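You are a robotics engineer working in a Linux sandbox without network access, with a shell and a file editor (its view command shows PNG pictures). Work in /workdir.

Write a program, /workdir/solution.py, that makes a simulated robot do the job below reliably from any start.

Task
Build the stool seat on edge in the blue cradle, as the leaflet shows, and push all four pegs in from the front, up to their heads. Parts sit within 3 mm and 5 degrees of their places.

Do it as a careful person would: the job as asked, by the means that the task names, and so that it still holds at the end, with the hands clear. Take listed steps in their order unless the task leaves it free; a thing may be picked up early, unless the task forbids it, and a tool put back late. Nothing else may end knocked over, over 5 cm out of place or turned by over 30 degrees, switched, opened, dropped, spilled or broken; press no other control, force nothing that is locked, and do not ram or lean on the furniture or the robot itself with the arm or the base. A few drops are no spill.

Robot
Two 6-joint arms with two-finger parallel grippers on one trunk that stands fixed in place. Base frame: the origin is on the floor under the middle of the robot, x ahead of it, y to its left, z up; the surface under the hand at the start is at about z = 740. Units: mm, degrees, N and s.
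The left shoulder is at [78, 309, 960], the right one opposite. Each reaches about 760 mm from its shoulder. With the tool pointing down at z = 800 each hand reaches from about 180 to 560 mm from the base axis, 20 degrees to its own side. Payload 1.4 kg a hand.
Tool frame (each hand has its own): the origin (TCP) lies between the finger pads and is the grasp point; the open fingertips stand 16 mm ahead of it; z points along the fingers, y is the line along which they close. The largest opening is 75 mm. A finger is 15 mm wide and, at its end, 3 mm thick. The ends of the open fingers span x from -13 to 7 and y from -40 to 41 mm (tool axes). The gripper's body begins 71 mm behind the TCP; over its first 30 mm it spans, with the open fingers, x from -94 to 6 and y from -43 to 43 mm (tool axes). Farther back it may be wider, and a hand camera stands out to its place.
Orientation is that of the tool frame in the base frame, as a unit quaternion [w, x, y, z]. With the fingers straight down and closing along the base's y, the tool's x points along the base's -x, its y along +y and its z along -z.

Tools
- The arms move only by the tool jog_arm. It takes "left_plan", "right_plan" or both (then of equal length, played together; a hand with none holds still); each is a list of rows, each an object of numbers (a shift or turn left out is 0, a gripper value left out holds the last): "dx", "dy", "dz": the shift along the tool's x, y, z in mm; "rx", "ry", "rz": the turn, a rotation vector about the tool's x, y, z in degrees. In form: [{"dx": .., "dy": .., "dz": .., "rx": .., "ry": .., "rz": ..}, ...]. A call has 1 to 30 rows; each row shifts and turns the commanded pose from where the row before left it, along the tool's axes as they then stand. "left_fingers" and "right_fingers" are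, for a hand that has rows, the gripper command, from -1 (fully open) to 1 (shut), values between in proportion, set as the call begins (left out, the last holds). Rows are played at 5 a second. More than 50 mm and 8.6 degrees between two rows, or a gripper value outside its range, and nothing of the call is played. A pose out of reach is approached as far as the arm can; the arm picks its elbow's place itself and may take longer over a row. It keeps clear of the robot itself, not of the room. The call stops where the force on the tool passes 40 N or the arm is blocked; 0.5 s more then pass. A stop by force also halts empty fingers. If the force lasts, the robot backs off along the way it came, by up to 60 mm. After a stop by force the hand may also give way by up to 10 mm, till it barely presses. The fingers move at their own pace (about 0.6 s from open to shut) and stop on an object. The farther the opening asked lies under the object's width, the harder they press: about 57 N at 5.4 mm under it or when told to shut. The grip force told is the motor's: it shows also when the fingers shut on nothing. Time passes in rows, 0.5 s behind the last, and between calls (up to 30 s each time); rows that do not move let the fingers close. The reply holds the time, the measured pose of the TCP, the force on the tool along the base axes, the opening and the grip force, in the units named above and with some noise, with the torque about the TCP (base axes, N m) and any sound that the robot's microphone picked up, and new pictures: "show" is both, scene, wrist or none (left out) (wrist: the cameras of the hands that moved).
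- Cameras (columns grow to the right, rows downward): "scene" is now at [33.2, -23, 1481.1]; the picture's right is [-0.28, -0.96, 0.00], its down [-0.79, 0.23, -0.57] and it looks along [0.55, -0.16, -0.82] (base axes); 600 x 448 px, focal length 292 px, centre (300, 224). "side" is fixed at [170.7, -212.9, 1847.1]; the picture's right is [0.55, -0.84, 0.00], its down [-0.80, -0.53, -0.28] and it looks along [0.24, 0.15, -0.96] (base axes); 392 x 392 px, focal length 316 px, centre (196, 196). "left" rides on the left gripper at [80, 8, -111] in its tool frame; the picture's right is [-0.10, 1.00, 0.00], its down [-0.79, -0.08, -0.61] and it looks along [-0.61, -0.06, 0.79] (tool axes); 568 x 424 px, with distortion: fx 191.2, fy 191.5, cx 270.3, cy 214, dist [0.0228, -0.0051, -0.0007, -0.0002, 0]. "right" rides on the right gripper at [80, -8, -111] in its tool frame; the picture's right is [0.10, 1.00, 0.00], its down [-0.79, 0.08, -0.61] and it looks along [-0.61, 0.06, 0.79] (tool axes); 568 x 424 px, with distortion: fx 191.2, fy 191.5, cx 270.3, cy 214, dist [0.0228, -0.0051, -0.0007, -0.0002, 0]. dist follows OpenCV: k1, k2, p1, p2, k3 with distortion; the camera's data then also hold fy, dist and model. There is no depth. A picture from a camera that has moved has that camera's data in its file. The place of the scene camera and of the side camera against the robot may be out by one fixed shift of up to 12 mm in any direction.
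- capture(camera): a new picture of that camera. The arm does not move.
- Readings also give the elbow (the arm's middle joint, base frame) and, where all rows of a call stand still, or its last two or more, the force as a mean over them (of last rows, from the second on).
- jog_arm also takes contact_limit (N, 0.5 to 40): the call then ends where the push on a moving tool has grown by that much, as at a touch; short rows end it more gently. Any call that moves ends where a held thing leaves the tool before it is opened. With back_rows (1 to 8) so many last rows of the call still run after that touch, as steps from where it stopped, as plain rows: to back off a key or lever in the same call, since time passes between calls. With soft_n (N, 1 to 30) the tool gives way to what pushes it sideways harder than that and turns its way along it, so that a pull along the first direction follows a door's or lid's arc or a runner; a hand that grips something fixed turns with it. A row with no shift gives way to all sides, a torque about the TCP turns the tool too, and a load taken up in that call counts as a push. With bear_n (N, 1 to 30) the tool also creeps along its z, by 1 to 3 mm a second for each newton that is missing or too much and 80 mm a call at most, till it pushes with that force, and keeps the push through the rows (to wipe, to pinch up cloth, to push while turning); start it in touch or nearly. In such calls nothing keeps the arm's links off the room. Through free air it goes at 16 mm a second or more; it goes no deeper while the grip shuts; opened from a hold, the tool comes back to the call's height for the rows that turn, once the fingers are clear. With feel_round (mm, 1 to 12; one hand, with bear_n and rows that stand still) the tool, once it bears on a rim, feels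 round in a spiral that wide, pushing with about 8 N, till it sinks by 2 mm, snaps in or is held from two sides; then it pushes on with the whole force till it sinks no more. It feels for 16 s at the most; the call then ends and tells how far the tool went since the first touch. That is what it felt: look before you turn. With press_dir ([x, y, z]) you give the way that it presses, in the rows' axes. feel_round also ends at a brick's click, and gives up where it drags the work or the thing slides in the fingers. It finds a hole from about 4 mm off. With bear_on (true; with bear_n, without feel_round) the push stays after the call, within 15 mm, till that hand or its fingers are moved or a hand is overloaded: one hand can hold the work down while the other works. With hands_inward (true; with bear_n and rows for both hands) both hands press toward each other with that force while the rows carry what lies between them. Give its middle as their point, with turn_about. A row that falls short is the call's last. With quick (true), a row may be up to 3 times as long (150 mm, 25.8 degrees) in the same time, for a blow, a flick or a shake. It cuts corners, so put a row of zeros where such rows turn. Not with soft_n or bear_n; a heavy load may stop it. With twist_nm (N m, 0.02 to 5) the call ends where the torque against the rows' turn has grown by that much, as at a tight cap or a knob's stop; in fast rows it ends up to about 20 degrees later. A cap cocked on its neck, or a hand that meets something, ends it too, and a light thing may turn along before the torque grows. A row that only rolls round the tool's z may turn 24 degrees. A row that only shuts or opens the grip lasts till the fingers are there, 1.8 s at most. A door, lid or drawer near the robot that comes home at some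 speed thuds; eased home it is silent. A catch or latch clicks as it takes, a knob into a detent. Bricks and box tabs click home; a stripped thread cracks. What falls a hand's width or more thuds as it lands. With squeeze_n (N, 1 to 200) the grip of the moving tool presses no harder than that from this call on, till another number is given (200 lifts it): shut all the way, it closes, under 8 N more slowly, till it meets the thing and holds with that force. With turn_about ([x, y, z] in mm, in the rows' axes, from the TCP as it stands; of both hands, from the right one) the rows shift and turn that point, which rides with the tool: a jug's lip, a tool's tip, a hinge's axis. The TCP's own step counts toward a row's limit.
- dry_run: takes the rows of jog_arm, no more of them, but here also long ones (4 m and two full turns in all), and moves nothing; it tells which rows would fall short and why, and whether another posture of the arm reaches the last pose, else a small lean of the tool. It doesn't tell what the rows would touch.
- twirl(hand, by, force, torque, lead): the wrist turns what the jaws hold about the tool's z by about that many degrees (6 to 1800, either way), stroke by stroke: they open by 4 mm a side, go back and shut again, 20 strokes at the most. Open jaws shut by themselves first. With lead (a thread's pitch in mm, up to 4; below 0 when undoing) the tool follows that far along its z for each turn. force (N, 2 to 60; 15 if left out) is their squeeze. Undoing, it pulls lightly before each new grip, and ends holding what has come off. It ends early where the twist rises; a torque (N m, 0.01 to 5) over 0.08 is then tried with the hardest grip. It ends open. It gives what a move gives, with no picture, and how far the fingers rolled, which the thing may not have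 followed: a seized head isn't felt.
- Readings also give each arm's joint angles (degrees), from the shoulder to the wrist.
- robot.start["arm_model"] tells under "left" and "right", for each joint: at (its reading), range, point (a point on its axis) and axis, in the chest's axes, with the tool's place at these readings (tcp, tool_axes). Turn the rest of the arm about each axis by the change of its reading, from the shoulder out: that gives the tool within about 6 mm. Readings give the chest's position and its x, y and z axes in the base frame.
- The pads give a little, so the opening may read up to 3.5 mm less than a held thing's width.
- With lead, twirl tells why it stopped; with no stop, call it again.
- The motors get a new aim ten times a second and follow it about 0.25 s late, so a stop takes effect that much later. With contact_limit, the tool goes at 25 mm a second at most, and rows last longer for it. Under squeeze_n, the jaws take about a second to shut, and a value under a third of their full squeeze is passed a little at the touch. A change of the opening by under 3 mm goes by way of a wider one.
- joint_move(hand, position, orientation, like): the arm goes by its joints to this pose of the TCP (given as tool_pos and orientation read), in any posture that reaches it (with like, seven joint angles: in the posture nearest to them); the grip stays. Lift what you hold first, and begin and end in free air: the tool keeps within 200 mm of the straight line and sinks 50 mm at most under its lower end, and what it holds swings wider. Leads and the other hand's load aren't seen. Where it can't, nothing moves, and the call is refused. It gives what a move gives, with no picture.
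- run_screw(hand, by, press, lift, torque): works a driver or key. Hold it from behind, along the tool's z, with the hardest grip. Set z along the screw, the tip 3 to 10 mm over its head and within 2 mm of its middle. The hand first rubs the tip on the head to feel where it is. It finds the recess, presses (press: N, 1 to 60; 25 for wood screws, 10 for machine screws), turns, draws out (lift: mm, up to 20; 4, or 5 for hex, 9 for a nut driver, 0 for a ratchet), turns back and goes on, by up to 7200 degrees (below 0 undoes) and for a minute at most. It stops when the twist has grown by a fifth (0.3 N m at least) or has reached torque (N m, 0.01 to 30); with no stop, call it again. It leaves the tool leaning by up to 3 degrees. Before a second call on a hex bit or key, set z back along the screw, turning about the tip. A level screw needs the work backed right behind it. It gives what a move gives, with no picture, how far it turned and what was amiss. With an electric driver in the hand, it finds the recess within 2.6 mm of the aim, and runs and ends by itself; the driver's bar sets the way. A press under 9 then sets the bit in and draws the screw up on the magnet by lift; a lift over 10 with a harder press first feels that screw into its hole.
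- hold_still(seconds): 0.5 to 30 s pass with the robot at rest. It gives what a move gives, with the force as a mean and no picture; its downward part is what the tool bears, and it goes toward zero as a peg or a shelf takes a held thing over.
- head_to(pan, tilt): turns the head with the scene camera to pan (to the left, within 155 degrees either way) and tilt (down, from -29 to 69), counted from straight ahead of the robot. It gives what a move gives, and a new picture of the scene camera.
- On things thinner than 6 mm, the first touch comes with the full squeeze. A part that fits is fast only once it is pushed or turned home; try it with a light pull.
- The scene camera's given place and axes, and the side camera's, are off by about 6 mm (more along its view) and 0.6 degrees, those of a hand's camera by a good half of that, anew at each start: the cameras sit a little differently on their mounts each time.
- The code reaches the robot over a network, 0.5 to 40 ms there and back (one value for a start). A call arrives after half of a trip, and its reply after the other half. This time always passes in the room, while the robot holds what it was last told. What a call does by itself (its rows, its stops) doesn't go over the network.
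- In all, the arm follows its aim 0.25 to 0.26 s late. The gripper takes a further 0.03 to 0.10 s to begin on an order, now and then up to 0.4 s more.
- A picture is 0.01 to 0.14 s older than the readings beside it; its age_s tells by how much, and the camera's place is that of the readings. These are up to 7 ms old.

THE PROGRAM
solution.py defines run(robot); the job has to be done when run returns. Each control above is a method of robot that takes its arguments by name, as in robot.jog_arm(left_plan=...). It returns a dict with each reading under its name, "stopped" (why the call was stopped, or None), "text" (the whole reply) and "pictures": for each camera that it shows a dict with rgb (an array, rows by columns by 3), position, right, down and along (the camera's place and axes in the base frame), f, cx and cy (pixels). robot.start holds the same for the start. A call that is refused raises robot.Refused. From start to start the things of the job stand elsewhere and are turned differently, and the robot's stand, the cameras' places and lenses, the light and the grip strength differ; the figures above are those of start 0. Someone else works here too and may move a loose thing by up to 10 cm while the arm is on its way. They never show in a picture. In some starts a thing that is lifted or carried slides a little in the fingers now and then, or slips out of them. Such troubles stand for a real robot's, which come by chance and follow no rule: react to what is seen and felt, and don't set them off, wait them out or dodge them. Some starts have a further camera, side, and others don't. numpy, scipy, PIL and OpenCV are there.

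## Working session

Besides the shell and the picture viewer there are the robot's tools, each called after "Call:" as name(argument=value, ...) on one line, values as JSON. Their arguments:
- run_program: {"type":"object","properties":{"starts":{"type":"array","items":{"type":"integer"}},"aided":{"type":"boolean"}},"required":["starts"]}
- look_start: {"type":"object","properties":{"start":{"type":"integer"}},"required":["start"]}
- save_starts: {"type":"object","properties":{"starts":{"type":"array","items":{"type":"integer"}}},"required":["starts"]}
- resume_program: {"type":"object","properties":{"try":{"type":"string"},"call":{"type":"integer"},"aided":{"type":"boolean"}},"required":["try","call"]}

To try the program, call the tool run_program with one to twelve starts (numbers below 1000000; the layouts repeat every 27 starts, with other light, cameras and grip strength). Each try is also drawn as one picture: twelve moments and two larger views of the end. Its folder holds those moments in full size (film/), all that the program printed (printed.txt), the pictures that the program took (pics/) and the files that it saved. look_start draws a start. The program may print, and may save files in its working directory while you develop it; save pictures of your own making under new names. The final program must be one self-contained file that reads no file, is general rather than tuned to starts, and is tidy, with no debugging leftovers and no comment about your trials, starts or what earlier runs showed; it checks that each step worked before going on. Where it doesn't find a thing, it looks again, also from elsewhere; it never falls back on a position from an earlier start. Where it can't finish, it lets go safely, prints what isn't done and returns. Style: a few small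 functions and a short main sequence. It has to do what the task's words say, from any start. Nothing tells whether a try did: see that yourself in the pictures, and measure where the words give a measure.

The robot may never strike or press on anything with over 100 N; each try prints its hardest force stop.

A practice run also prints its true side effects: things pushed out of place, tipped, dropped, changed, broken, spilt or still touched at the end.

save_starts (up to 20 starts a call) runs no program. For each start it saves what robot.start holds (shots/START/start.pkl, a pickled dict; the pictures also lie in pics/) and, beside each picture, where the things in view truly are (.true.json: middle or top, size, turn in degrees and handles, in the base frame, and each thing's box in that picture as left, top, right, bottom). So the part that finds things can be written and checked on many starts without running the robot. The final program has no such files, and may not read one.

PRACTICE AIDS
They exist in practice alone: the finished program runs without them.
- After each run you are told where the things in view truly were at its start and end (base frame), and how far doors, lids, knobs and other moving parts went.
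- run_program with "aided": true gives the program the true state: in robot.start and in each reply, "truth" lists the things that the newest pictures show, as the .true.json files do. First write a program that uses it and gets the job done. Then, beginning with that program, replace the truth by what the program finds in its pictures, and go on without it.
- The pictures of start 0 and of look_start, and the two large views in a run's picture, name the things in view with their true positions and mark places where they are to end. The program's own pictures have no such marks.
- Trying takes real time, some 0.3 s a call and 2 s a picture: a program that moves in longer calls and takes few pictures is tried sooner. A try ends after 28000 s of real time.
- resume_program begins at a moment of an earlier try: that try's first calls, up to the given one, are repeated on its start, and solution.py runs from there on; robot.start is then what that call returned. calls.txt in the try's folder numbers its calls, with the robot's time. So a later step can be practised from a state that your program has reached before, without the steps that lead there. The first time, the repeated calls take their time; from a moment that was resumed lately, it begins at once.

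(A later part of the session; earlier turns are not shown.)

Call:
run_program(starts=[289,290,291,292,293,294,295,296,297,298,299,300])

```text
start 289: the program ran to its end; ended at 993 s after 403 calls; force stops 0; side effects: none; picture: runs/069_start289/film.png
truly, at the start (base frame, mm): seat slat middle [383.0, 252.0, 859.0], turned -84.0 degrees; seat slat middle [463.0, 260.0, 859.0], turned -84.0 degrees; seat slat middle [542.0, 268.0, 859.0], turned -84.0 degrees; mortised rail middle [375.0, -211.0, 763.0], turned 73.0 degrees; square peg middle [424.0, 146.0, 756.0], turned -84.0 degrees; square peg middle [442.0, -274.0, 756.0], turned -96.0 degrees; mortised rail middle [451.0, -494.0, 760.0], turned -37.0 degrees; square peg middle [524.0, 156.0, 756.0], turned -84.0 degrees; square peg middle [542.0, -283.0, 756.0], turned -96.0 degrees; parts board middle [485.0, -343.0, 744.0], turned -96.0 degrees; parts board middle [467.0, 215.0, 759.0], turned -84.0 degrees
truly, at the end (base frame, mm): seat slat middle [508.0, 2.0, 884.0], turned -90.0 degrees; seat slat middle [508.0, -70.0, 884.0], turned -90.0 degrees; seat slat middle [508.0, -142.0, 884.0], turned -90.0 degrees; mortised rail middle [508.0, -70.0, 979.0], turned 90.0 degrees; square peg middle [496.0, -142.0, 979.0], turned -90.0 degrees; square peg middle [496.0, -143.0, 789.0], turned -90.0 degrees; mortised rail middle [508.0, -70.0, 789.0], turned 90.0 degrees; square peg middle [496.0, 1.0, 789.0], turned -90.0 degrees; square peg middle [496.0, 2.0, 979.0], turned -90.0 degrees; parts board middle [485.0, -343.0, 744.0], turned -96.0 degrees; parts board middle [467.0, 215.0, 759.0], turned -84.0 degrees
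The seat is built and all four pegs are home.

start 290: the program ran to its end; ended at 943 s after 368 calls; force stops 0; side effects: none; picture: runs/069_start290/film.png
truly, at the start (base frame, mm): seat slat middle [427.0, 336.0, 859.0], turned -99.0 degrees; seat slat middle [507.0, 324.0, 859.0], turned -99.0 degrees; seat slat middle [586.0, 312.0, 859.0], turned -99.0 degrees; mortised rail middle [383.0, -270.0, 764.0], turned 93.0 degrees; square peg middle [441.0, 223.0, 756.0], turned -99.0 degrees; square peg middle [462.0, -230.0, 756.0], turned -89.0 degrees; mortised rail middle [480.0, -461.0, 755.0], turned 26.0 degrees; square peg middle [540.0, 208.0, 756.0], turned -99.0 degrees; square peg middle [562.0, -228.0, 756.0], turned -89.0 degrees; seat cradle middle [507.0, -20.0, 770.0], turned -90.0 degrees; parts board middle [513.0, -294.0, 744.0], turned -89.0 degrees; parts board middle [500.0, 280.0, 759.0], turned -99.0 degrees
truly, at the end (base frame, mm): seat slat middle [508.0, 51.0, 884.0], turned -90.0 degrees; seat slat middle [508.0, -21.0, 884.0], turned -90.0 degrees; seat slat middle [508.0, -93.0, 884.0], turned -90.0 degrees; mortised rail middle [508.0, -21.0, 789.0], turned 90.0 degrees; square peg middle [496.0, -93.0, 789.0], turned -90.0 degrees; square peg middle [496.0, -92.0, 979.0], turned -90.0 degrees; mortised rail middle [508.0, -21.0, 979.0], turned 90.0 degrees; square peg middle [496.0, 51.0, 789.0], turned -90.0 degrees; square peg middle [496.0, 51.0, 979.0], turned -89.0 degrees; parts board middle [500.0, 280.0, 759.0], turned -99.0 degrees; parts board middle [513.0, -294.0, 744.0], turned -89.0 degrees
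The seat is built and all four pegs are home.

start 291: the program ran to its end; ended at 1001 s after 392 calls; force stops 0; side effects: none; picture: runs/069_start291/film.png
truly, at the start (base frame, mm): seat slat middle [388.0, 399.0, 859.0], turned -81.0 degrees; seat slat middle [468.0, 411.0, 859.0], turned -81.0 degrees; seat slat middle [547.0, 423.0, 859.0], turned -81.0 degrees; mortised rail middle [521.0, -254.0, 764.0], turned -16.0 degrees; square peg middle [435.0, 295.0, 756.0], turned -81.0 degrees; square peg middle [492.0, -173.0, 756.0], turned -106.0 degrees; mortised rail middle [451.0, -302.0, 764.0], turned -21.0 degrees; square peg middle [534.0, 310.0, 756.0], turned -81.0 degrees; square peg middle [588.0, -200.0, 756.0], turned -106.0 degrees; parts board middle [474.0, 367.0, 759.0], turned -81.0 degrees; parts board middle [522.0, -249.0, 744.0], turned -106.0 degrees
truly, at the end (base frame, mm): seat slat middle [508.0, 152.0, 884.0], turned -90.0 degrees; seat slat middle [508.0, 80.0, 884.0], turned -90.0 degrees; seat slat middle [508.0, 8.0, 884.0], turned -90.0 degrees; mortised rail middle [508.0, 80.0, 979.0], turned 90.0 degrees; square peg middle [496.0, 152.0, 789.0], turned -90.0 degrees; square peg middle [497.0, 9.0, 979.0], turned -90.0 degrees; mortised rail middle [508.0, 80.0, 789.0], turned 90.0 degrees; square peg middle [496.0, 152.0, 979.0], turned -90.0 degrees; square peg middle [496.0, 8.0, 789.0], turned -90.0 degrees; parts board middle [474.0, 367.0, 759.0], turned -81.0 degrees; parts board middle [522.0, -249.0, 744.0], turned -106.0 degrees
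The seat is built and all four pegs are home.

start 292: the program ran to its end; ended at 1158 s after 433 calls; force stops 0; side effects: none; picture: runs/069_start292/film.png
truly, at the start (base frame, mm): seat slat middle [466.0, 386.0, 859.0], turned -93.0 degrees; seat slat middle [546.0, 382.0, 859.0], turned -93.0 degrees; seat slat middle [625.0, 378.0, 859.0], turned -93.0 degrees; mortised rail middle [620.0, -229.0, 764.0], turned -173.0 degrees; square peg middle [490.0, 275.0, 756.0], turned -93.0 degrees; square peg middle [452.0, -209.0, 756.0], turned -83.0 degrees; mortised rail middle [563.0, -350.0, 764.0], turned 7.0 degrees; square peg middle [590.0, 270.0, 756.0], turned -93.0 degrees; square peg middle [551.0, -197.0, 756.0], turned -83.0 degrees; parts board middle [543.0, 337.0, 759.0], turned -93.0 degrees; parts board middle [509.0, -268.0, 744.0], turned -83.0 degrees; seat cradle middle [507.0, 30.0, 770.0], turned -90.0 degrees
truly, at the end (base frame, mm): seat slat middle [508.0, 101.0, 884.0], turned -90.0 degrees; seat slat middle [508.0, 29.0, 884.0], turned -90.0 degrees; seat slat middle [508.0, -43.0, 884.0], turned -90.0 degrees; mortised rail middle [508.0, 30.0, 789.0], turned -90.0 degrees; square peg middle [496.0, 101.0, 979.0], turned -89.0 degrees; square peg middle [496.0, -42.0, 789.0], turned -90.0 degrees; mortised rail middle [508.0, 29.0, 979.0], turned 90.0 degrees; square peg middle [496.0, 102.0, 789.0], turned -90.0 degrees; square peg middle [496.0, -43.0, 979.0], turned -90.0 degrees; parts board middle [543.0, 337.0, 759.0], turned -93.0 degrees; parts board middle [509.0, -268.0, 744.0], turned -83.0 degrees
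right peg of the top rail: the part is not where it was
The seat is built and all four pegs are home.

start 293: the program ran to its end; ended at 1109 s after 435 calls; force stops 0; side effects: none; picture: runs/069_start293/film.png
truly, at the start (base frame, mm): seat slat middle [435.0, 323.0, 859.0], turned -79.0 degrees; seat slat middle [514.0, 338.0, 859.0], turned -79.0 degrees; seat slat middle [592.0, 354.0, 859.0], turned -79.0 degrees; mortised rail middle [509.0, -340.0, 764.0], turned -11.0 degrees; square peg middle [487.0, 221.0, 756.0], turned -79.0 degrees; square peg middle [474.0, -261.0, 756.0], turned -101.0 degrees; mortised rail middle [433.0, -385.0, 764.0], turned -18.0 degrees; square peg middle [585.0, 240.0, 756.0], turned -79.0 degrees; square peg middle [572.0, -281.0, 756.0], turned -101.0 degrees; seat cradle middle [507.0, -20.0, 770.0], turned -90.0 degrees; parts board middle [510.0, -335.0, 744.0], turned -101.0 degrees; parts board middle [523.0, 294.0, 759.0], turned -79.0 degrees
truly, at the end (base frame, mm): seat slat middle [508.0, 51.0, 884.0], turned -90.0 degrees; seat slat middle [508.0, -20.0, 884.0], turned -90.0 degrees; seat slat middle [508.0, -92.0, 884.0], turned -89.0 degrees; mortised rail middle [508.0, -20.0, 979.0], turned 90.0 degrees; square peg middle [496.0, 51.0, 979.0], turned -90.0 degrees; square peg middle [496.0, -93.0, 789.0], turned -90.0 degrees; mortised rail middle [508.0, -21.0, 789.0], turned 90.0 degrees; square peg middle [496.0, 52.0, 789.0], turned -90.0 degrees; square peg middle [496.0, -92.0, 979.0], turned -90.0 degrees; parts board middle [510.0, -335.0, 744.0], turned -101.0 degrees; parts board middle [522.0, 293.0, 759.0], turned -79.0 degrees
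top rail: the right arm stopped: stopped in row 9 (right hand): the held thing left the tool; the commanded pose is now the measured one
The seat is built and all four pegs are home.

start 294: the program ran to its end; ended at 956 s after 382 calls; force stops 0; side effects: none; picture: runs/069_start294/film.png
truly, at the start (base frame, mm): seat slat middle [401.0, 310.0, 859.0], turned -76.0 degrees; seat slat middle [478.0, 330.0, 859.0], turned -76.0 degrees; seat slat middle [556.0, 350.0, 859.0], turned -76.0 degrees; mortised rail middle [482.0, -342.0, 764.0], turned -3.0 degrees; square peg middle [458.0, 211.0, 756.0], turned -76.0 degrees; square peg middle [436.0, -270.0, 756.0], turned -93.0 degrees; mortised rail middle [466.0, -437.0, 764.0], turned 161.0 degrees; square peg middle [555.0, 236.0, 756.0], turned -76.0 degrees; square peg middle [536.0, -275.0, 756.0], turned -93.0 degrees; parts board middle [482.0, -337.0, 744.0], turned -93.0 degrees; parts board middle [489.0, 286.0, 759.0], turned -76.0 degrees
truly, at the end (base frame, mm): seat slat middle [508.0, 52.0, 884.0], turned -90.0 degrees; seat slat middle [508.0, -20.0, 884.0], turned -90.0 degrees; seat slat middle [508.0, -92.0, 884.0], turned -90.0 degrees; mortised rail middle [508.0, -20.0, 979.0], turned 90.0 degrees; square peg middle [496.0, -92.0, 789.0], turned -88.0 degrees; square peg middle [496.0, -92.0, 979.0], turned -90.0 degrees; mortised rail middle [508.0, -20.0, 789.0], turned -90.0 degrees; square peg middle [496.0, 52.0, 789.0], turned -90.0 degrees; square peg middle [496.0, 52.0, 979.0], turned -92.0 degrees; parts board middle [489.0, 286.0, 759.0], turned -76.0 degrees; parts board middle [482.0, -337.0, 744.0], turned -93.0 degrees
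The seat is built and all four pegs are home.

start 295: the program ran to its end; ended at 1019 s after 406 calls; force stops 0; side effects: none; picture: runs/069_start295/film.png
truly, at the start (base frame, mm): seat slat middle [413.0, 306.0, 859.0], turned -81.0 degrees; seat slat middle [492.0, 318.0, 859.0], turned -81.0 degrees; seat slat middle [571.0, 330.0, 859.0], turned -81.0 degrees; mortised rail middle [485.0, -324.0, 764.0], turned 2.0 degrees; square peg middle [460.0, 202.0, 756.0], turned -81.0 degrees; square peg middle [434.0, -256.0, 756.0], turned -88.0 degrees; mortised rail middle [438.0, -435.0, 763.0], turned 149.0 degrees; square peg middle [559.0, 217.0, 756.0], turned -81.0 degrees; square peg middle [534.0, -253.0, 756.0], turned -88.0 degrees; seat cradle middle [507.0, -20.0, 770.0], turned -90.0 degrees; parts board middle [485.0, -319.0, 744.0], turned -88.0 degrees; parts board middle [499.0, 274.0, 759.0], turned -81.0 degrees
truly, at the end (base frame, mm): seat slat middle [508.0, 52.0, 884.0], turned -90.0 degrees; seat slat middle [508.0, -20.0, 884.0], turned -90.0 degrees; seat slat middle [508.0, -92.0, 884.0], turned -90.0 degrees; mortised rail middle [508.0, -20.0, 789.0], turned 90.0 degrees; square peg middle [496.0, 52.0, 979.0], turned -90.0 degrees; square peg middle [496.0, -92.0, 789.0], turned -90.0 degrees; mortised rail middle [508.0, -20.0, 979.0], turned -90.0 degrees; square peg middle [496.0, 52.0, 789.0], turned -90.0 degrees; square peg middle [496.0, -92.0, 979.0], turned -90.0 degrees; parts board middle [485.0, -319.0, 744.0], turned -88.0 degrees; parts board middle [498.0, 274.0, 759.0], turned -81.0 degrees
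left peg of the bottom rail: the part is not where it was
The seat is built and all four pegs are home.

start 296: the program ran to its end; ended at 1074 s after 420 calls; force stops 0; side effects: none; picture: runs/069_start296/film.png
truly, at the start (base frame, mm): seat slat middle [396.0, 414.0, 859.0], turned -89.0 degrees; seat slat middle [476.0, 416.0, 859.0], turned -89.0 degrees; seat slat middle [555.0, 418.0, 859.0], turned -89.0 degrees; mortised rail middle [507.0, -200.0, 764.0], turned 0.0 degrees; square peg middle [428.0, 305.0, 756.0], turned -89.0 degrees; square peg middle [457.0, -130.0, 756.0], turned -90.0 degrees; mortised rail middle [560.0, -391.0, 755.0], turned 169.0 degrees; square peg middle [528.0, 307.0, 756.0], turned -89.0 degrees; square peg middle [557.0, -130.0, 756.0], turned -90.0 degrees; parts board middle [476.0, 371.0, 759.0], turned -89.0 degrees; seat cradle middle [507.0, 80.0, 770.0], turned -90.0 degrees; parts board middle [507.0, -195.0, 744.0], turned -90.0 degrees
truly, at the end (base frame, mm): seat slat middle [508.0, 152.0, 884.0], turned -90.0 degrees; seat slat middle [508.0, 80.0, 884.0], turned -90.0 degrees; seat slat middle [508.0, 8.0, 884.0], turned -90.0 degrees; mortised rail middle [508.0, 80.0, 979.0], turned 90.0 degrees; square peg middle [496.0, 8.0, 789.0], turned -90.0 degrees; square peg middle [496.0, 152.0, 789.0], turned -90.0 degrees; mortised rail middle [508.0, 80.0, 789.0], turned -90.0 degrees; square peg middle [496.0, 152.0, 979.0], turned -90.0 degrees; square peg middle [496.0, 8.0, 979.0], turned -90.0 degrees; parts board middle [476.0, 371.0, 759.0], turned -89.0 degrees
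The seat is built and all four pegs are home.

start 297: the program ran to its end; ended at 1138 s after 442 calls; force stops 0; side effects: none; picture: runs/069_start297/film.png
truly, at the start (base frame, mm): seat slat middle [456.0, 206.0, 859.0], turned -95.0 degrees; seat slat middle [535.0, 198.0, 859.0], turned -95.0 degrees; seat slat middle [615.0, 191.0, 859.0], turned -95.0 degrees; mortised rail middle [489.0, -402.0, 764.0], turned 7.0 degrees; square peg middle [476.0, 93.0, 756.0], turned -95.0 degrees; square peg middle [431.0, -338.0, 756.0], turned -83.0 degrees; mortised rail middle [477.0, -496.0, 764.0], turned 17.0 degrees; square peg middle [575.0, 84.0, 756.0], turned -95.0 degrees; square peg middle [531.0, -327.0, 756.0], turned -83.0 degrees; seat cradle middle [507.0, -120.0, 770.0], turned -90.0 degrees; parts board middle [488.0, -397.0, 744.0], turned -83.0 degrees; parts board middle [531.0, 153.0, 759.0], turned -95.0 degrees
truly, at the end (base frame, mm): seat slat middle [508.0, -48.0, 884.0], turned -90.0 degrees; seat slat middle [508.0, -120.0, 884.0], turned -90.0 degrees; seat slat middle [508.0, -192.0, 884.0], turned -90.0 degrees; mortised rail middle [508.0, -120.0, 789.0], turned 90.0 degrees; square peg middle [496.0, -47.0, 979.0], turned -90.0 degrees; square peg middle [496.0, -192.0, 789.0], turned -90.0 degrees; mortised rail middle [508.0, -120.0, 979.0], turned 90.0 degrees; square peg middle [496.0, -48.0, 789.0], turned -89.0 degrees; square peg middle [496.0, -191.0, 979.0], turned -90.0 degrees; parts board middle [488.0, -397.0, 744.0], turned -83.0 degrees
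top rail: the part did not go in
The seat is built and all four pegs are home.

start 298: the program ran to its end; ended at 993 s after 396 calls; force stops 0; side effects: none; picture: runs/069_start298/film.png
truly, at the start (base frame, mm): seat slat middle [431.0, 316.0, 859.0], turned -83.0 degrees; seat slat middle [511.0, 326.0, 859.0], turned -83.0 degrees; seat slat middle [590.0, 335.0, 859.0], turned -83.0 degrees; mortised rail middle [481.0, -316.0, 764.0], turned -13.0 degrees; square peg middle [474.0, 211.0, 756.0], turned -83.0 degrees; square peg middle [448.0, -237.0, 756.0], turned -103.0 degrees; mortised rail middle [514.0, -384.0, 764.0], turned -22.0 degrees; square peg middle [573.0, 222.0, 756.0], turned -83.0 degrees; square peg middle [546.0, -258.0, 756.0], turned -103.0 degrees; parts board middle [482.0, -311.0, 744.0], turned -103.0 degrees; parts board middle [516.0, 281.0, 759.0], turned -83.0 degrees
truly, at the end (base frame, mm): seat slat middle [509.0, 52.0, 884.0], turned -90.0 degrees; seat slat middle [509.0, -20.0, 884.0], turned -90.0 degrees; seat slat middle [509.0, -92.0, 884.0], turned -90.0 degrees; mortised rail middle [509.0, -20.0, 979.0], turned 90.0 degrees; square peg middle [497.0, 52.0, 789.0], turned -90.0 degrees; square peg middle [497.0, -92.0, 979.0], turned -91.0 degrees; mortised rail middle [509.0, -20.0, 789.0], turned 90.0 degrees; square peg middle [497.0, -92.0, 789.0], turned -89.0 degrees; square peg middle [497.0, 52.0, 979.0], turned -90.0 degrees; parts board middle [482.0, -311.0, 744.0], turned -103.0 degrees; parts board middle [515.0, 281.0, 759.0], turned -83.0 degrees
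The seat is built and all four pegs are home.

start 299: the program ran to its end; ended at 1070 s after 437 calls; force stops 0; side effects: none; picture: runs/069_start299/film.png
truly, at the start (base frame, mm): seat slat middle [420.0, 247.0, 859.0], turned -91.0 degrees; seat slat middle [500.0, 246.0, 859.0], turned -91.0 degrees; seat slat middle [580.0, 245.0, 859.0], turned -91.0 degrees; mortised rail middle [367.0, -116.0, 755.0], turned 103.0 degrees; square peg middle [449.0, 136.0, 756.0], turned -91.0 degrees; square peg middle [472.0, -328.0, 756.0], turned -87.0 degrees; mortised rail middle [469.0, -506.0, 762.0], turned -168.0 degrees; square peg middle [549.0, 135.0, 756.0], turned -91.0 degrees; square peg middle [572.0, -324.0, 756.0], turned -87.0 degrees; seat cradle middle [507.0, -120.0, 770.0], turned -90.0 degrees; parts board middle [524.0, -391.0, 744.0], turned -87.0 degrees; parts board middle [500.0, 201.0, 759.0], turned -91.0 degrees
truly, at the end (base frame, mm): seat slat middle [508.0, -48.0, 884.0], turned -90.0 degrees; seat slat middle [508.0, -120.0, 884.0], turned -90.0 degrees; seat slat middle [508.0, -192.0, 884.0], turned -90.0 degrees; mortised rail middle [508.0, -120.0, 789.0], turned 90.0 degrees; square peg middle [496.0, -192.0, 979.0], turned -90.0 degrees; square peg middle [496.0, -192.0, 789.0], turned -90.0 degrees; mortised rail middle [508.0, -120.0, 979.0], turned -90.0 degrees; square peg middle [496.0, -48.0, 789.0], turned -89.0 degrees; square peg middle [496.0, -48.0, 979.0], turned -90.0 degrees; parts board middle [524.0, -391.0, 744.0], turned -87.0 degrees; parts board middle [498.0, 201.0, 759.0], turned -90.0 degrees
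The seat is built and all four pegs are home.

start 300: the program ran to its end; ended at 1252 s after 505 calls; force stops 0; side effects: none; picture: runs/069_start300/film.png
truly, at the start (base frame, mm): seat slat middle [512.0, -15.0, 859.0], turned -135.0 degrees; seat slat middle [569.0, -72.0, 859.0], turned -135.0 degrees; seat slat middle [625.0, -128.0, 859.0], turned -135.0 degrees; mortised rail middle [116.0, -720.0, 755.0], turned -52.0 degrees; square peg middle [456.0, -114.0, 756.0], turned -135.0 degrees; square peg middle [199.0, -451.0, 756.0], turned -133.0 degrees; mortised rail middle [355.0, -548.0, 764.0], turned -120.0 degrees; square peg middle [527.0, -185.0, 756.0], turned -135.0 degrees; square peg middle [272.0, -518.0, 756.0], turned -133.0 degrees; parts board middle [191.0, -532.0, 744.0], turned -133.0 degrees; seat cradle middle [380.0, -337.0, 770.0], turned -135.0 degrees; seat leaflet middle [585.0, -542.0, 873.0], turned -135.0 degrees
truly, at the end (base frame, mm): seat slat middle [432.0, -287.0, 884.0], turned -135.0 degrees; seat slat middle [381.0, -338.0, 884.0], turned -135.0 degrees; seat slat middle [330.0, -389.0, 884.0], turned -135.0 degrees; mortised rail middle [381.0, -338.0, 789.0], turned 45.0 degrees; square peg middle [423.0, -278.0, 979.0], turned -135.0 degrees; square peg middle [322.0, -380.0, 789.0], turned -46.0 degrees; mortised rail middle [381.0, -338.0, 979.0], turned 45.0 degrees; square peg middle [322.0, -380.0, 979.0], turned -135.0 degrees; square peg middle [423.0, -278.0, 789.0], turned -135.0 degrees; parts board middle [191.0, -532.0, 744.0], turned -133.0 degrees; seat cradle middle [380.0, -338.0, 770.0], turned -135.0 degrees; seat leaflet middle [585.0, -542.0, 873.0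], turned -135.0 degrees
right peg of the top rail: the part does not go home
The seat is built and all four pegs are home.
```

```bash
cd /workdir; ls runs/069_start300/pics | grep png | tail -8; tail -14 runs/069_start300/calls.txt; python3 - <<'E'
import cv2,glob,numpy as np
fs=sorted(glob.glob('runs/069_start300/pics/*.png'))[-4:]
ims=[cv2.resize(cv2.imread(f),(852,636),interpolation=cv2.INTER_CUBIC) for f in fs]
cv2.imwrite('tmp/m.png',np.vstack([np.hstack(ims[:2]),np.hstack(ims[2:])]));print(fs)
E
```

```text
532_right.png
535_right.png
538_right.png
541_right.png
545_right.png
548_right.png
552_left.png
554_left.png
492 1200.3 s jog_arm
493 1201.8 s jog_arm
494 1209.6 s jog_arm
495 1210.3 s jog_arm
496 1220.0 s jog_arm
497 1220.7 s jog_arm
498 1225.5 s jog_arm
499 1227.2 s jog_arm
500 1237.1 s jog_arm
501 1237.8 s jog_arm
502 1243.4 s jog_arm
503 1244.1 s jog_arm
504 1251.3 s jog_arm
505 1252.0 s jog_arm
['runs/069_start300/pics/545_right.png', 'runs/069_start300/pics/548_right.png', 'runs/069_start300/pics/552_left.png', 'runs/069_start300/pics/554_left.png']
```

View /workdir/tmp/m.png

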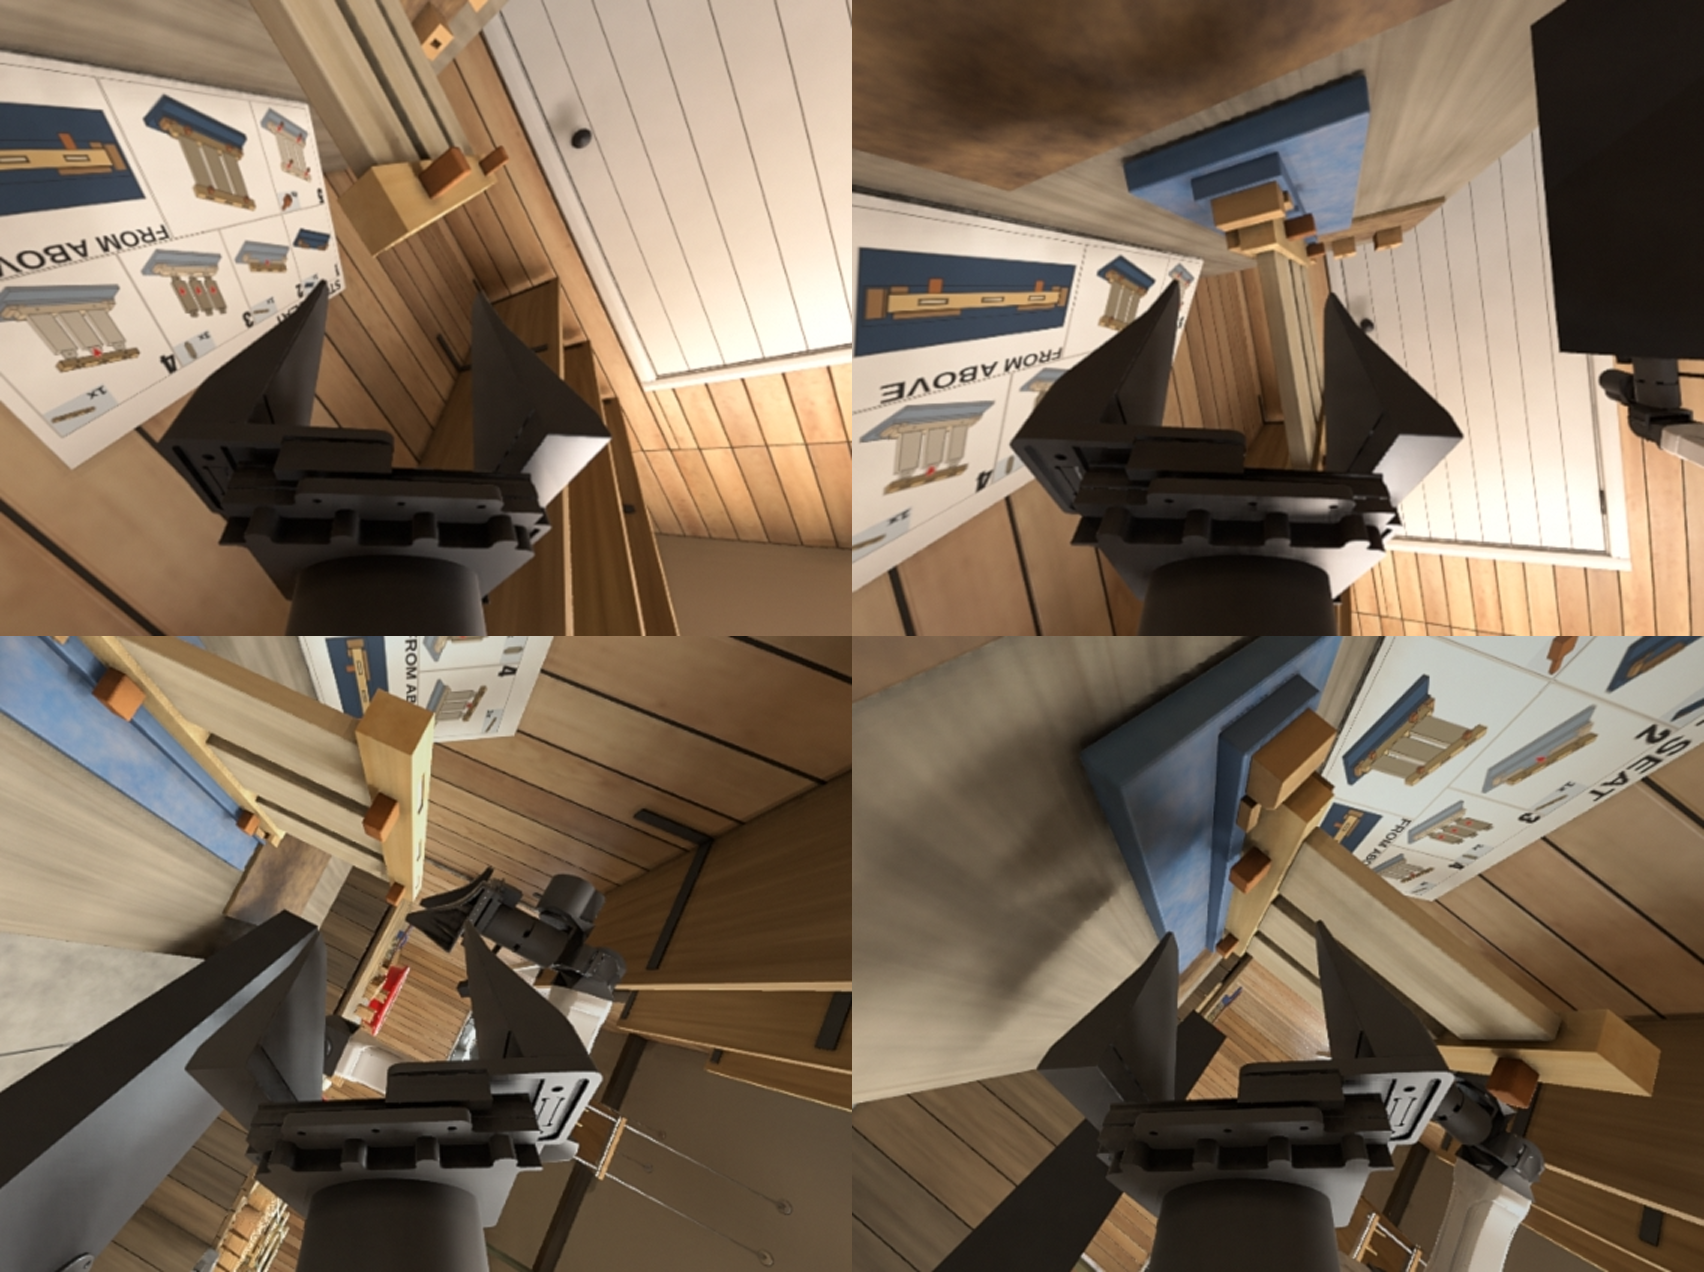

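View /workdir/runs/069_start293/film.png

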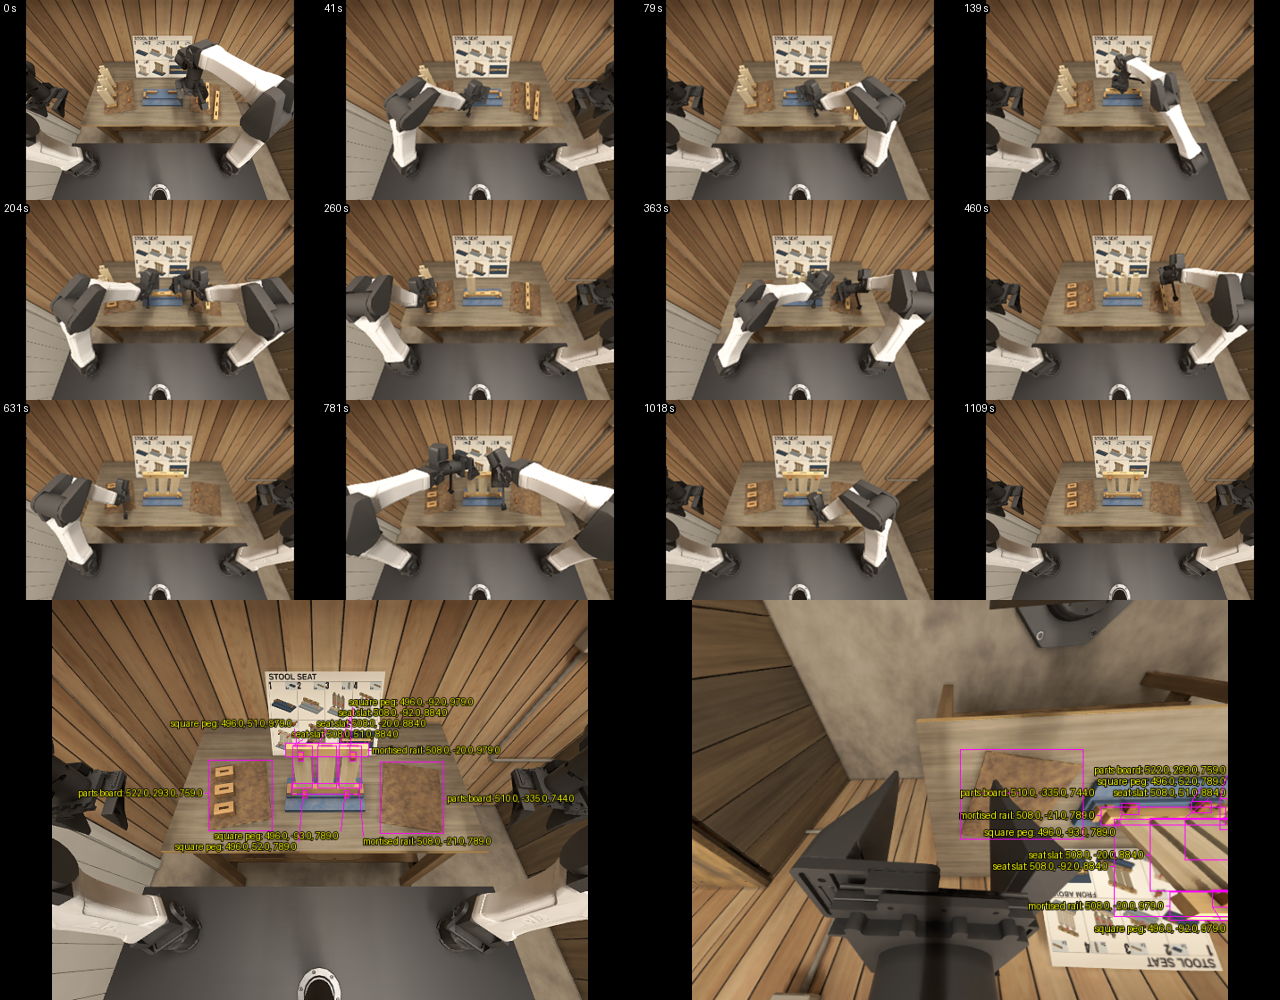

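```bash
cd /workdir; python3 - <<'E'
import cv2,numpy as np
a=cv2.imread('runs/069_start300/pics/548_right.png')[100:200,230:340]
b=cv2.imread('runs/069_start300/pics/552_left.png')[70:170,120:230]
cv2.imwrite('tmp/m.png',np.hstack([cv2.resize(i,None,fx=6,fy=6,interpolation=cv2.INTER_CUBIC) for i in (a,b)]))
E
cmp solution.py tmp/final_v14.py && echo same
```

```text
same
```

View /workdir/tmp/m.png

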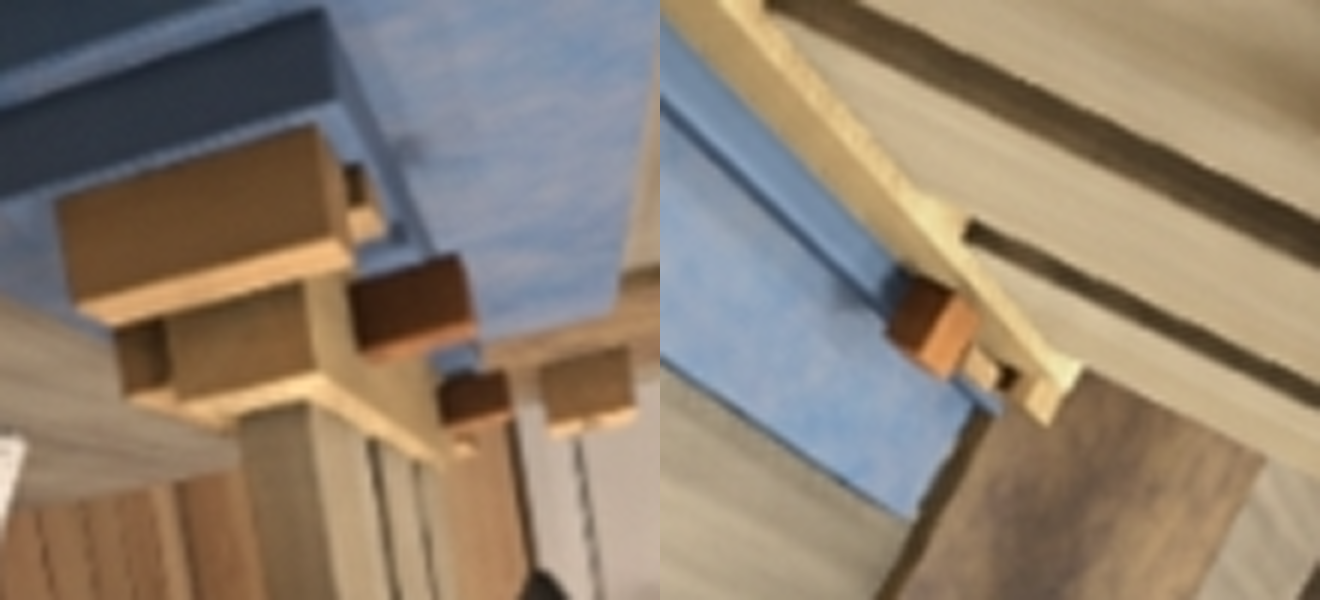

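Call:
run_program(starts=[286,287,288])

```text
start 286: the program ran to its end; ended at 1442 s after 593 calls; force stops 0; side effects: none; picture: runs/070_start286/film.png
truly, at the start (base frame, mm): seat slat middle [391.0, 277.0, 859.0], turned -86.0 degrees; seat slat middle [471.0, 283.0, 859.0], turned -86.0 degrees; seat slat middle [551.0, 289.0, 859.0], turned -86.0 degrees; mortised rail middle [594.0, -362.0, 764.0], turned -14.0 degrees; square peg middle [429.0, 170.0, 756.0], turned -86.0 degrees; square peg middle [460.0, -294.0, 756.0], turned -90.0 degrees; mortised rail middle [430.0, -450.0, 764.0], turned -178.0 degrees; square peg middle [529.0, 177.0, 756.0], turned -86.0 degrees; square peg middle [560.0, -294.0, 756.0], turned -90.0 degrees; parts board middle [509.0, -359.0, 744.0], turned -90.0 degrees; parts board middle [474.0, 238.0, 759.0], turned -86.0 degrees
truly, at the end (base frame, mm): seat slat middle [508.0, 2.0, 884.0], turned -90.0 degrees; seat slat middle [508.0, -70.0, 884.0], turned -90.0 degrees; seat slat middle [508.0, -142.0, 884.0], turned -90.0 degrees; mortised rail middle [508.0, -70.0, 979.0], turned 90.0 degrees; square peg middle [496.0, 3.0, 789.0], turned -90.0 degrees; square peg middle [496.0, -142.0, 789.0], turned -90.0 degrees; mortised rail middle [508.0, -70.0, 789.0], turned -90.0 degrees; square peg middle [495.0, 2.0, 979.0], turned -89.0 degrees; square peg middle [496.0, -142.0, 979.0], turned -90.0 degrees; parts board middle [509.0, -359.0, 744.0], turned -90.0 degrees; parts board middle [474.0, 238.0, 759.0], turned -86.0 degrees
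left peg of the top rail: the part is not where it was
right peg of the bottom rail: the part cannot be lined up
right peg of the bottom rail: the part cannot be lined up
right peg of the bottom rail: the part did not go in
The seat is built and all four pegs are home.

start 287: the program ran to its end; ended at 1018 s after 398 calls; force stops 0; side effects: none; picture: runs/070_start287/film.png
truly, at the start (base frame, mm): seat slat middle [415.0, 297.0, 859.0], turned -75.0 degrees; seat slat middle [492.0, 318.0, 859.0], turned -75.0 degrees; seat slat middle [570.0, 339.0, 859.0], turned -75.0 degrees; mortised rail middle [452.0, -278.0, 764.0], turned -173.0 degrees; square peg middle [473.0, 199.0, 756.0], turned -75.0 degrees; square peg middle [457.0, -226.0, 756.0], turned -91.0 degrees; mortised rail middle [545.0, -405.0, 763.0], turned -31.0 degrees; square peg middle [569.0, 225.0, 756.0], turned -75.0 degrees; square peg middle [557.0, -228.0, 756.0], turned -91.0 degrees; parts board middle [504.0, 275.0, 759.0], turned -75.0 degrees; parts board middle [505.0, -292.0, 744.0], turned -91.0 degrees
truly, at the end (base frame, mm): seat slat middle [508.0, 51.0, 884.0], turned -90.0 degrees; seat slat middle [508.0, -21.0, 884.0], turned -90.0 degrees; seat slat middle [508.0, -93.0, 884.0], turned -90.0 degrees; mortised rail middle [508.0, -21.0, 979.0], turned -90.0 degrees; square peg middle [496.0, 51.0, 789.0], turned -90.0 degrees; square peg middle [496.0, -93.0, 789.0], turned -90.0 degrees; mortised rail middle [508.0, -21.0, 789.0], turned 90.0 degrees; square peg middle [496.0, 51.0, 979.0], turned -90.0 degrees; square peg middle [496.0, -93.0, 979.0], turned -90.0 degrees; parts board middle [503.0, 274.0, 759.0], turned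 -75.0 degrees; parts board middle [505.0, -292.0, 744.0], turned -91.0 degrees
The seat is built and all four pegs are home.

start 288: the program ran to its end; ended at 1093 s after 415 calls; force stops 0; side effects: none; picture: runs/070_start288/film.png
truly, at the start (base frame, mm): seat slat middle [430.0, 323.0, 859.0], turned -100.0 degrees; seat slat middle [509.0, 309.0, 859.0], turned -100.0 degrees; seat slat middle [587.0, 294.0, 859.0], turned -100.0 degrees; mortised rail middle [521.0, -300.0, 764.0], turned 1.0 degrees; square peg middle [440.0, 210.0, 756.0], turned -100.0 degrees; square peg middle [471.0, -231.0, 756.0], turned -89.0 degrees; mortised rail middle [506.0, -437.0, 762.0], turned -64.0 degrees; square peg middle [538.0, 191.0, 756.0], turned -100.0 degrees; square peg middle [571.0, -230.0, 756.0], turned -89.0 degrees; parts board middle [521.0, -295.0, 744.0], turned -89.0 degrees; parts board middle [500.0, 265.0, 759.0], turned -100.0 degrees
truly, at the end (base frame, mm): seat slat middle [509.0, 52.0, 884.0], turned -90.0 degrees; seat slat middle [509.0, -20.0, 884.0], turned -90.0 degrees; seat slat middle [508.0, -92.0, 884.0], turned -90.0 degrees; mortised rail middle [509.0, -20.0, 789.0], turned 90.0 degrees; square peg middle [497.0, -92.0, 789.0], turned -88.0 degrees; square peg middle [496.0, -92.0, 979.0], turned -91.0 degrees; mortised rail middle [508.0, -20.0, 979.0], turned 90.0 degrees; square peg middle [496.0, 52.0, 979.0], turned -89.0 degrees; square peg middle [497.0, 52.0, 789.0], turned -90.0 degrees; parts board middle [500.0, 265.0, 759.0], turned -100.0 degrees; parts board middle [521.0, -295.0, 744.0], turned -89.0 degrees
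The seat is built and all four pegs are home.
```

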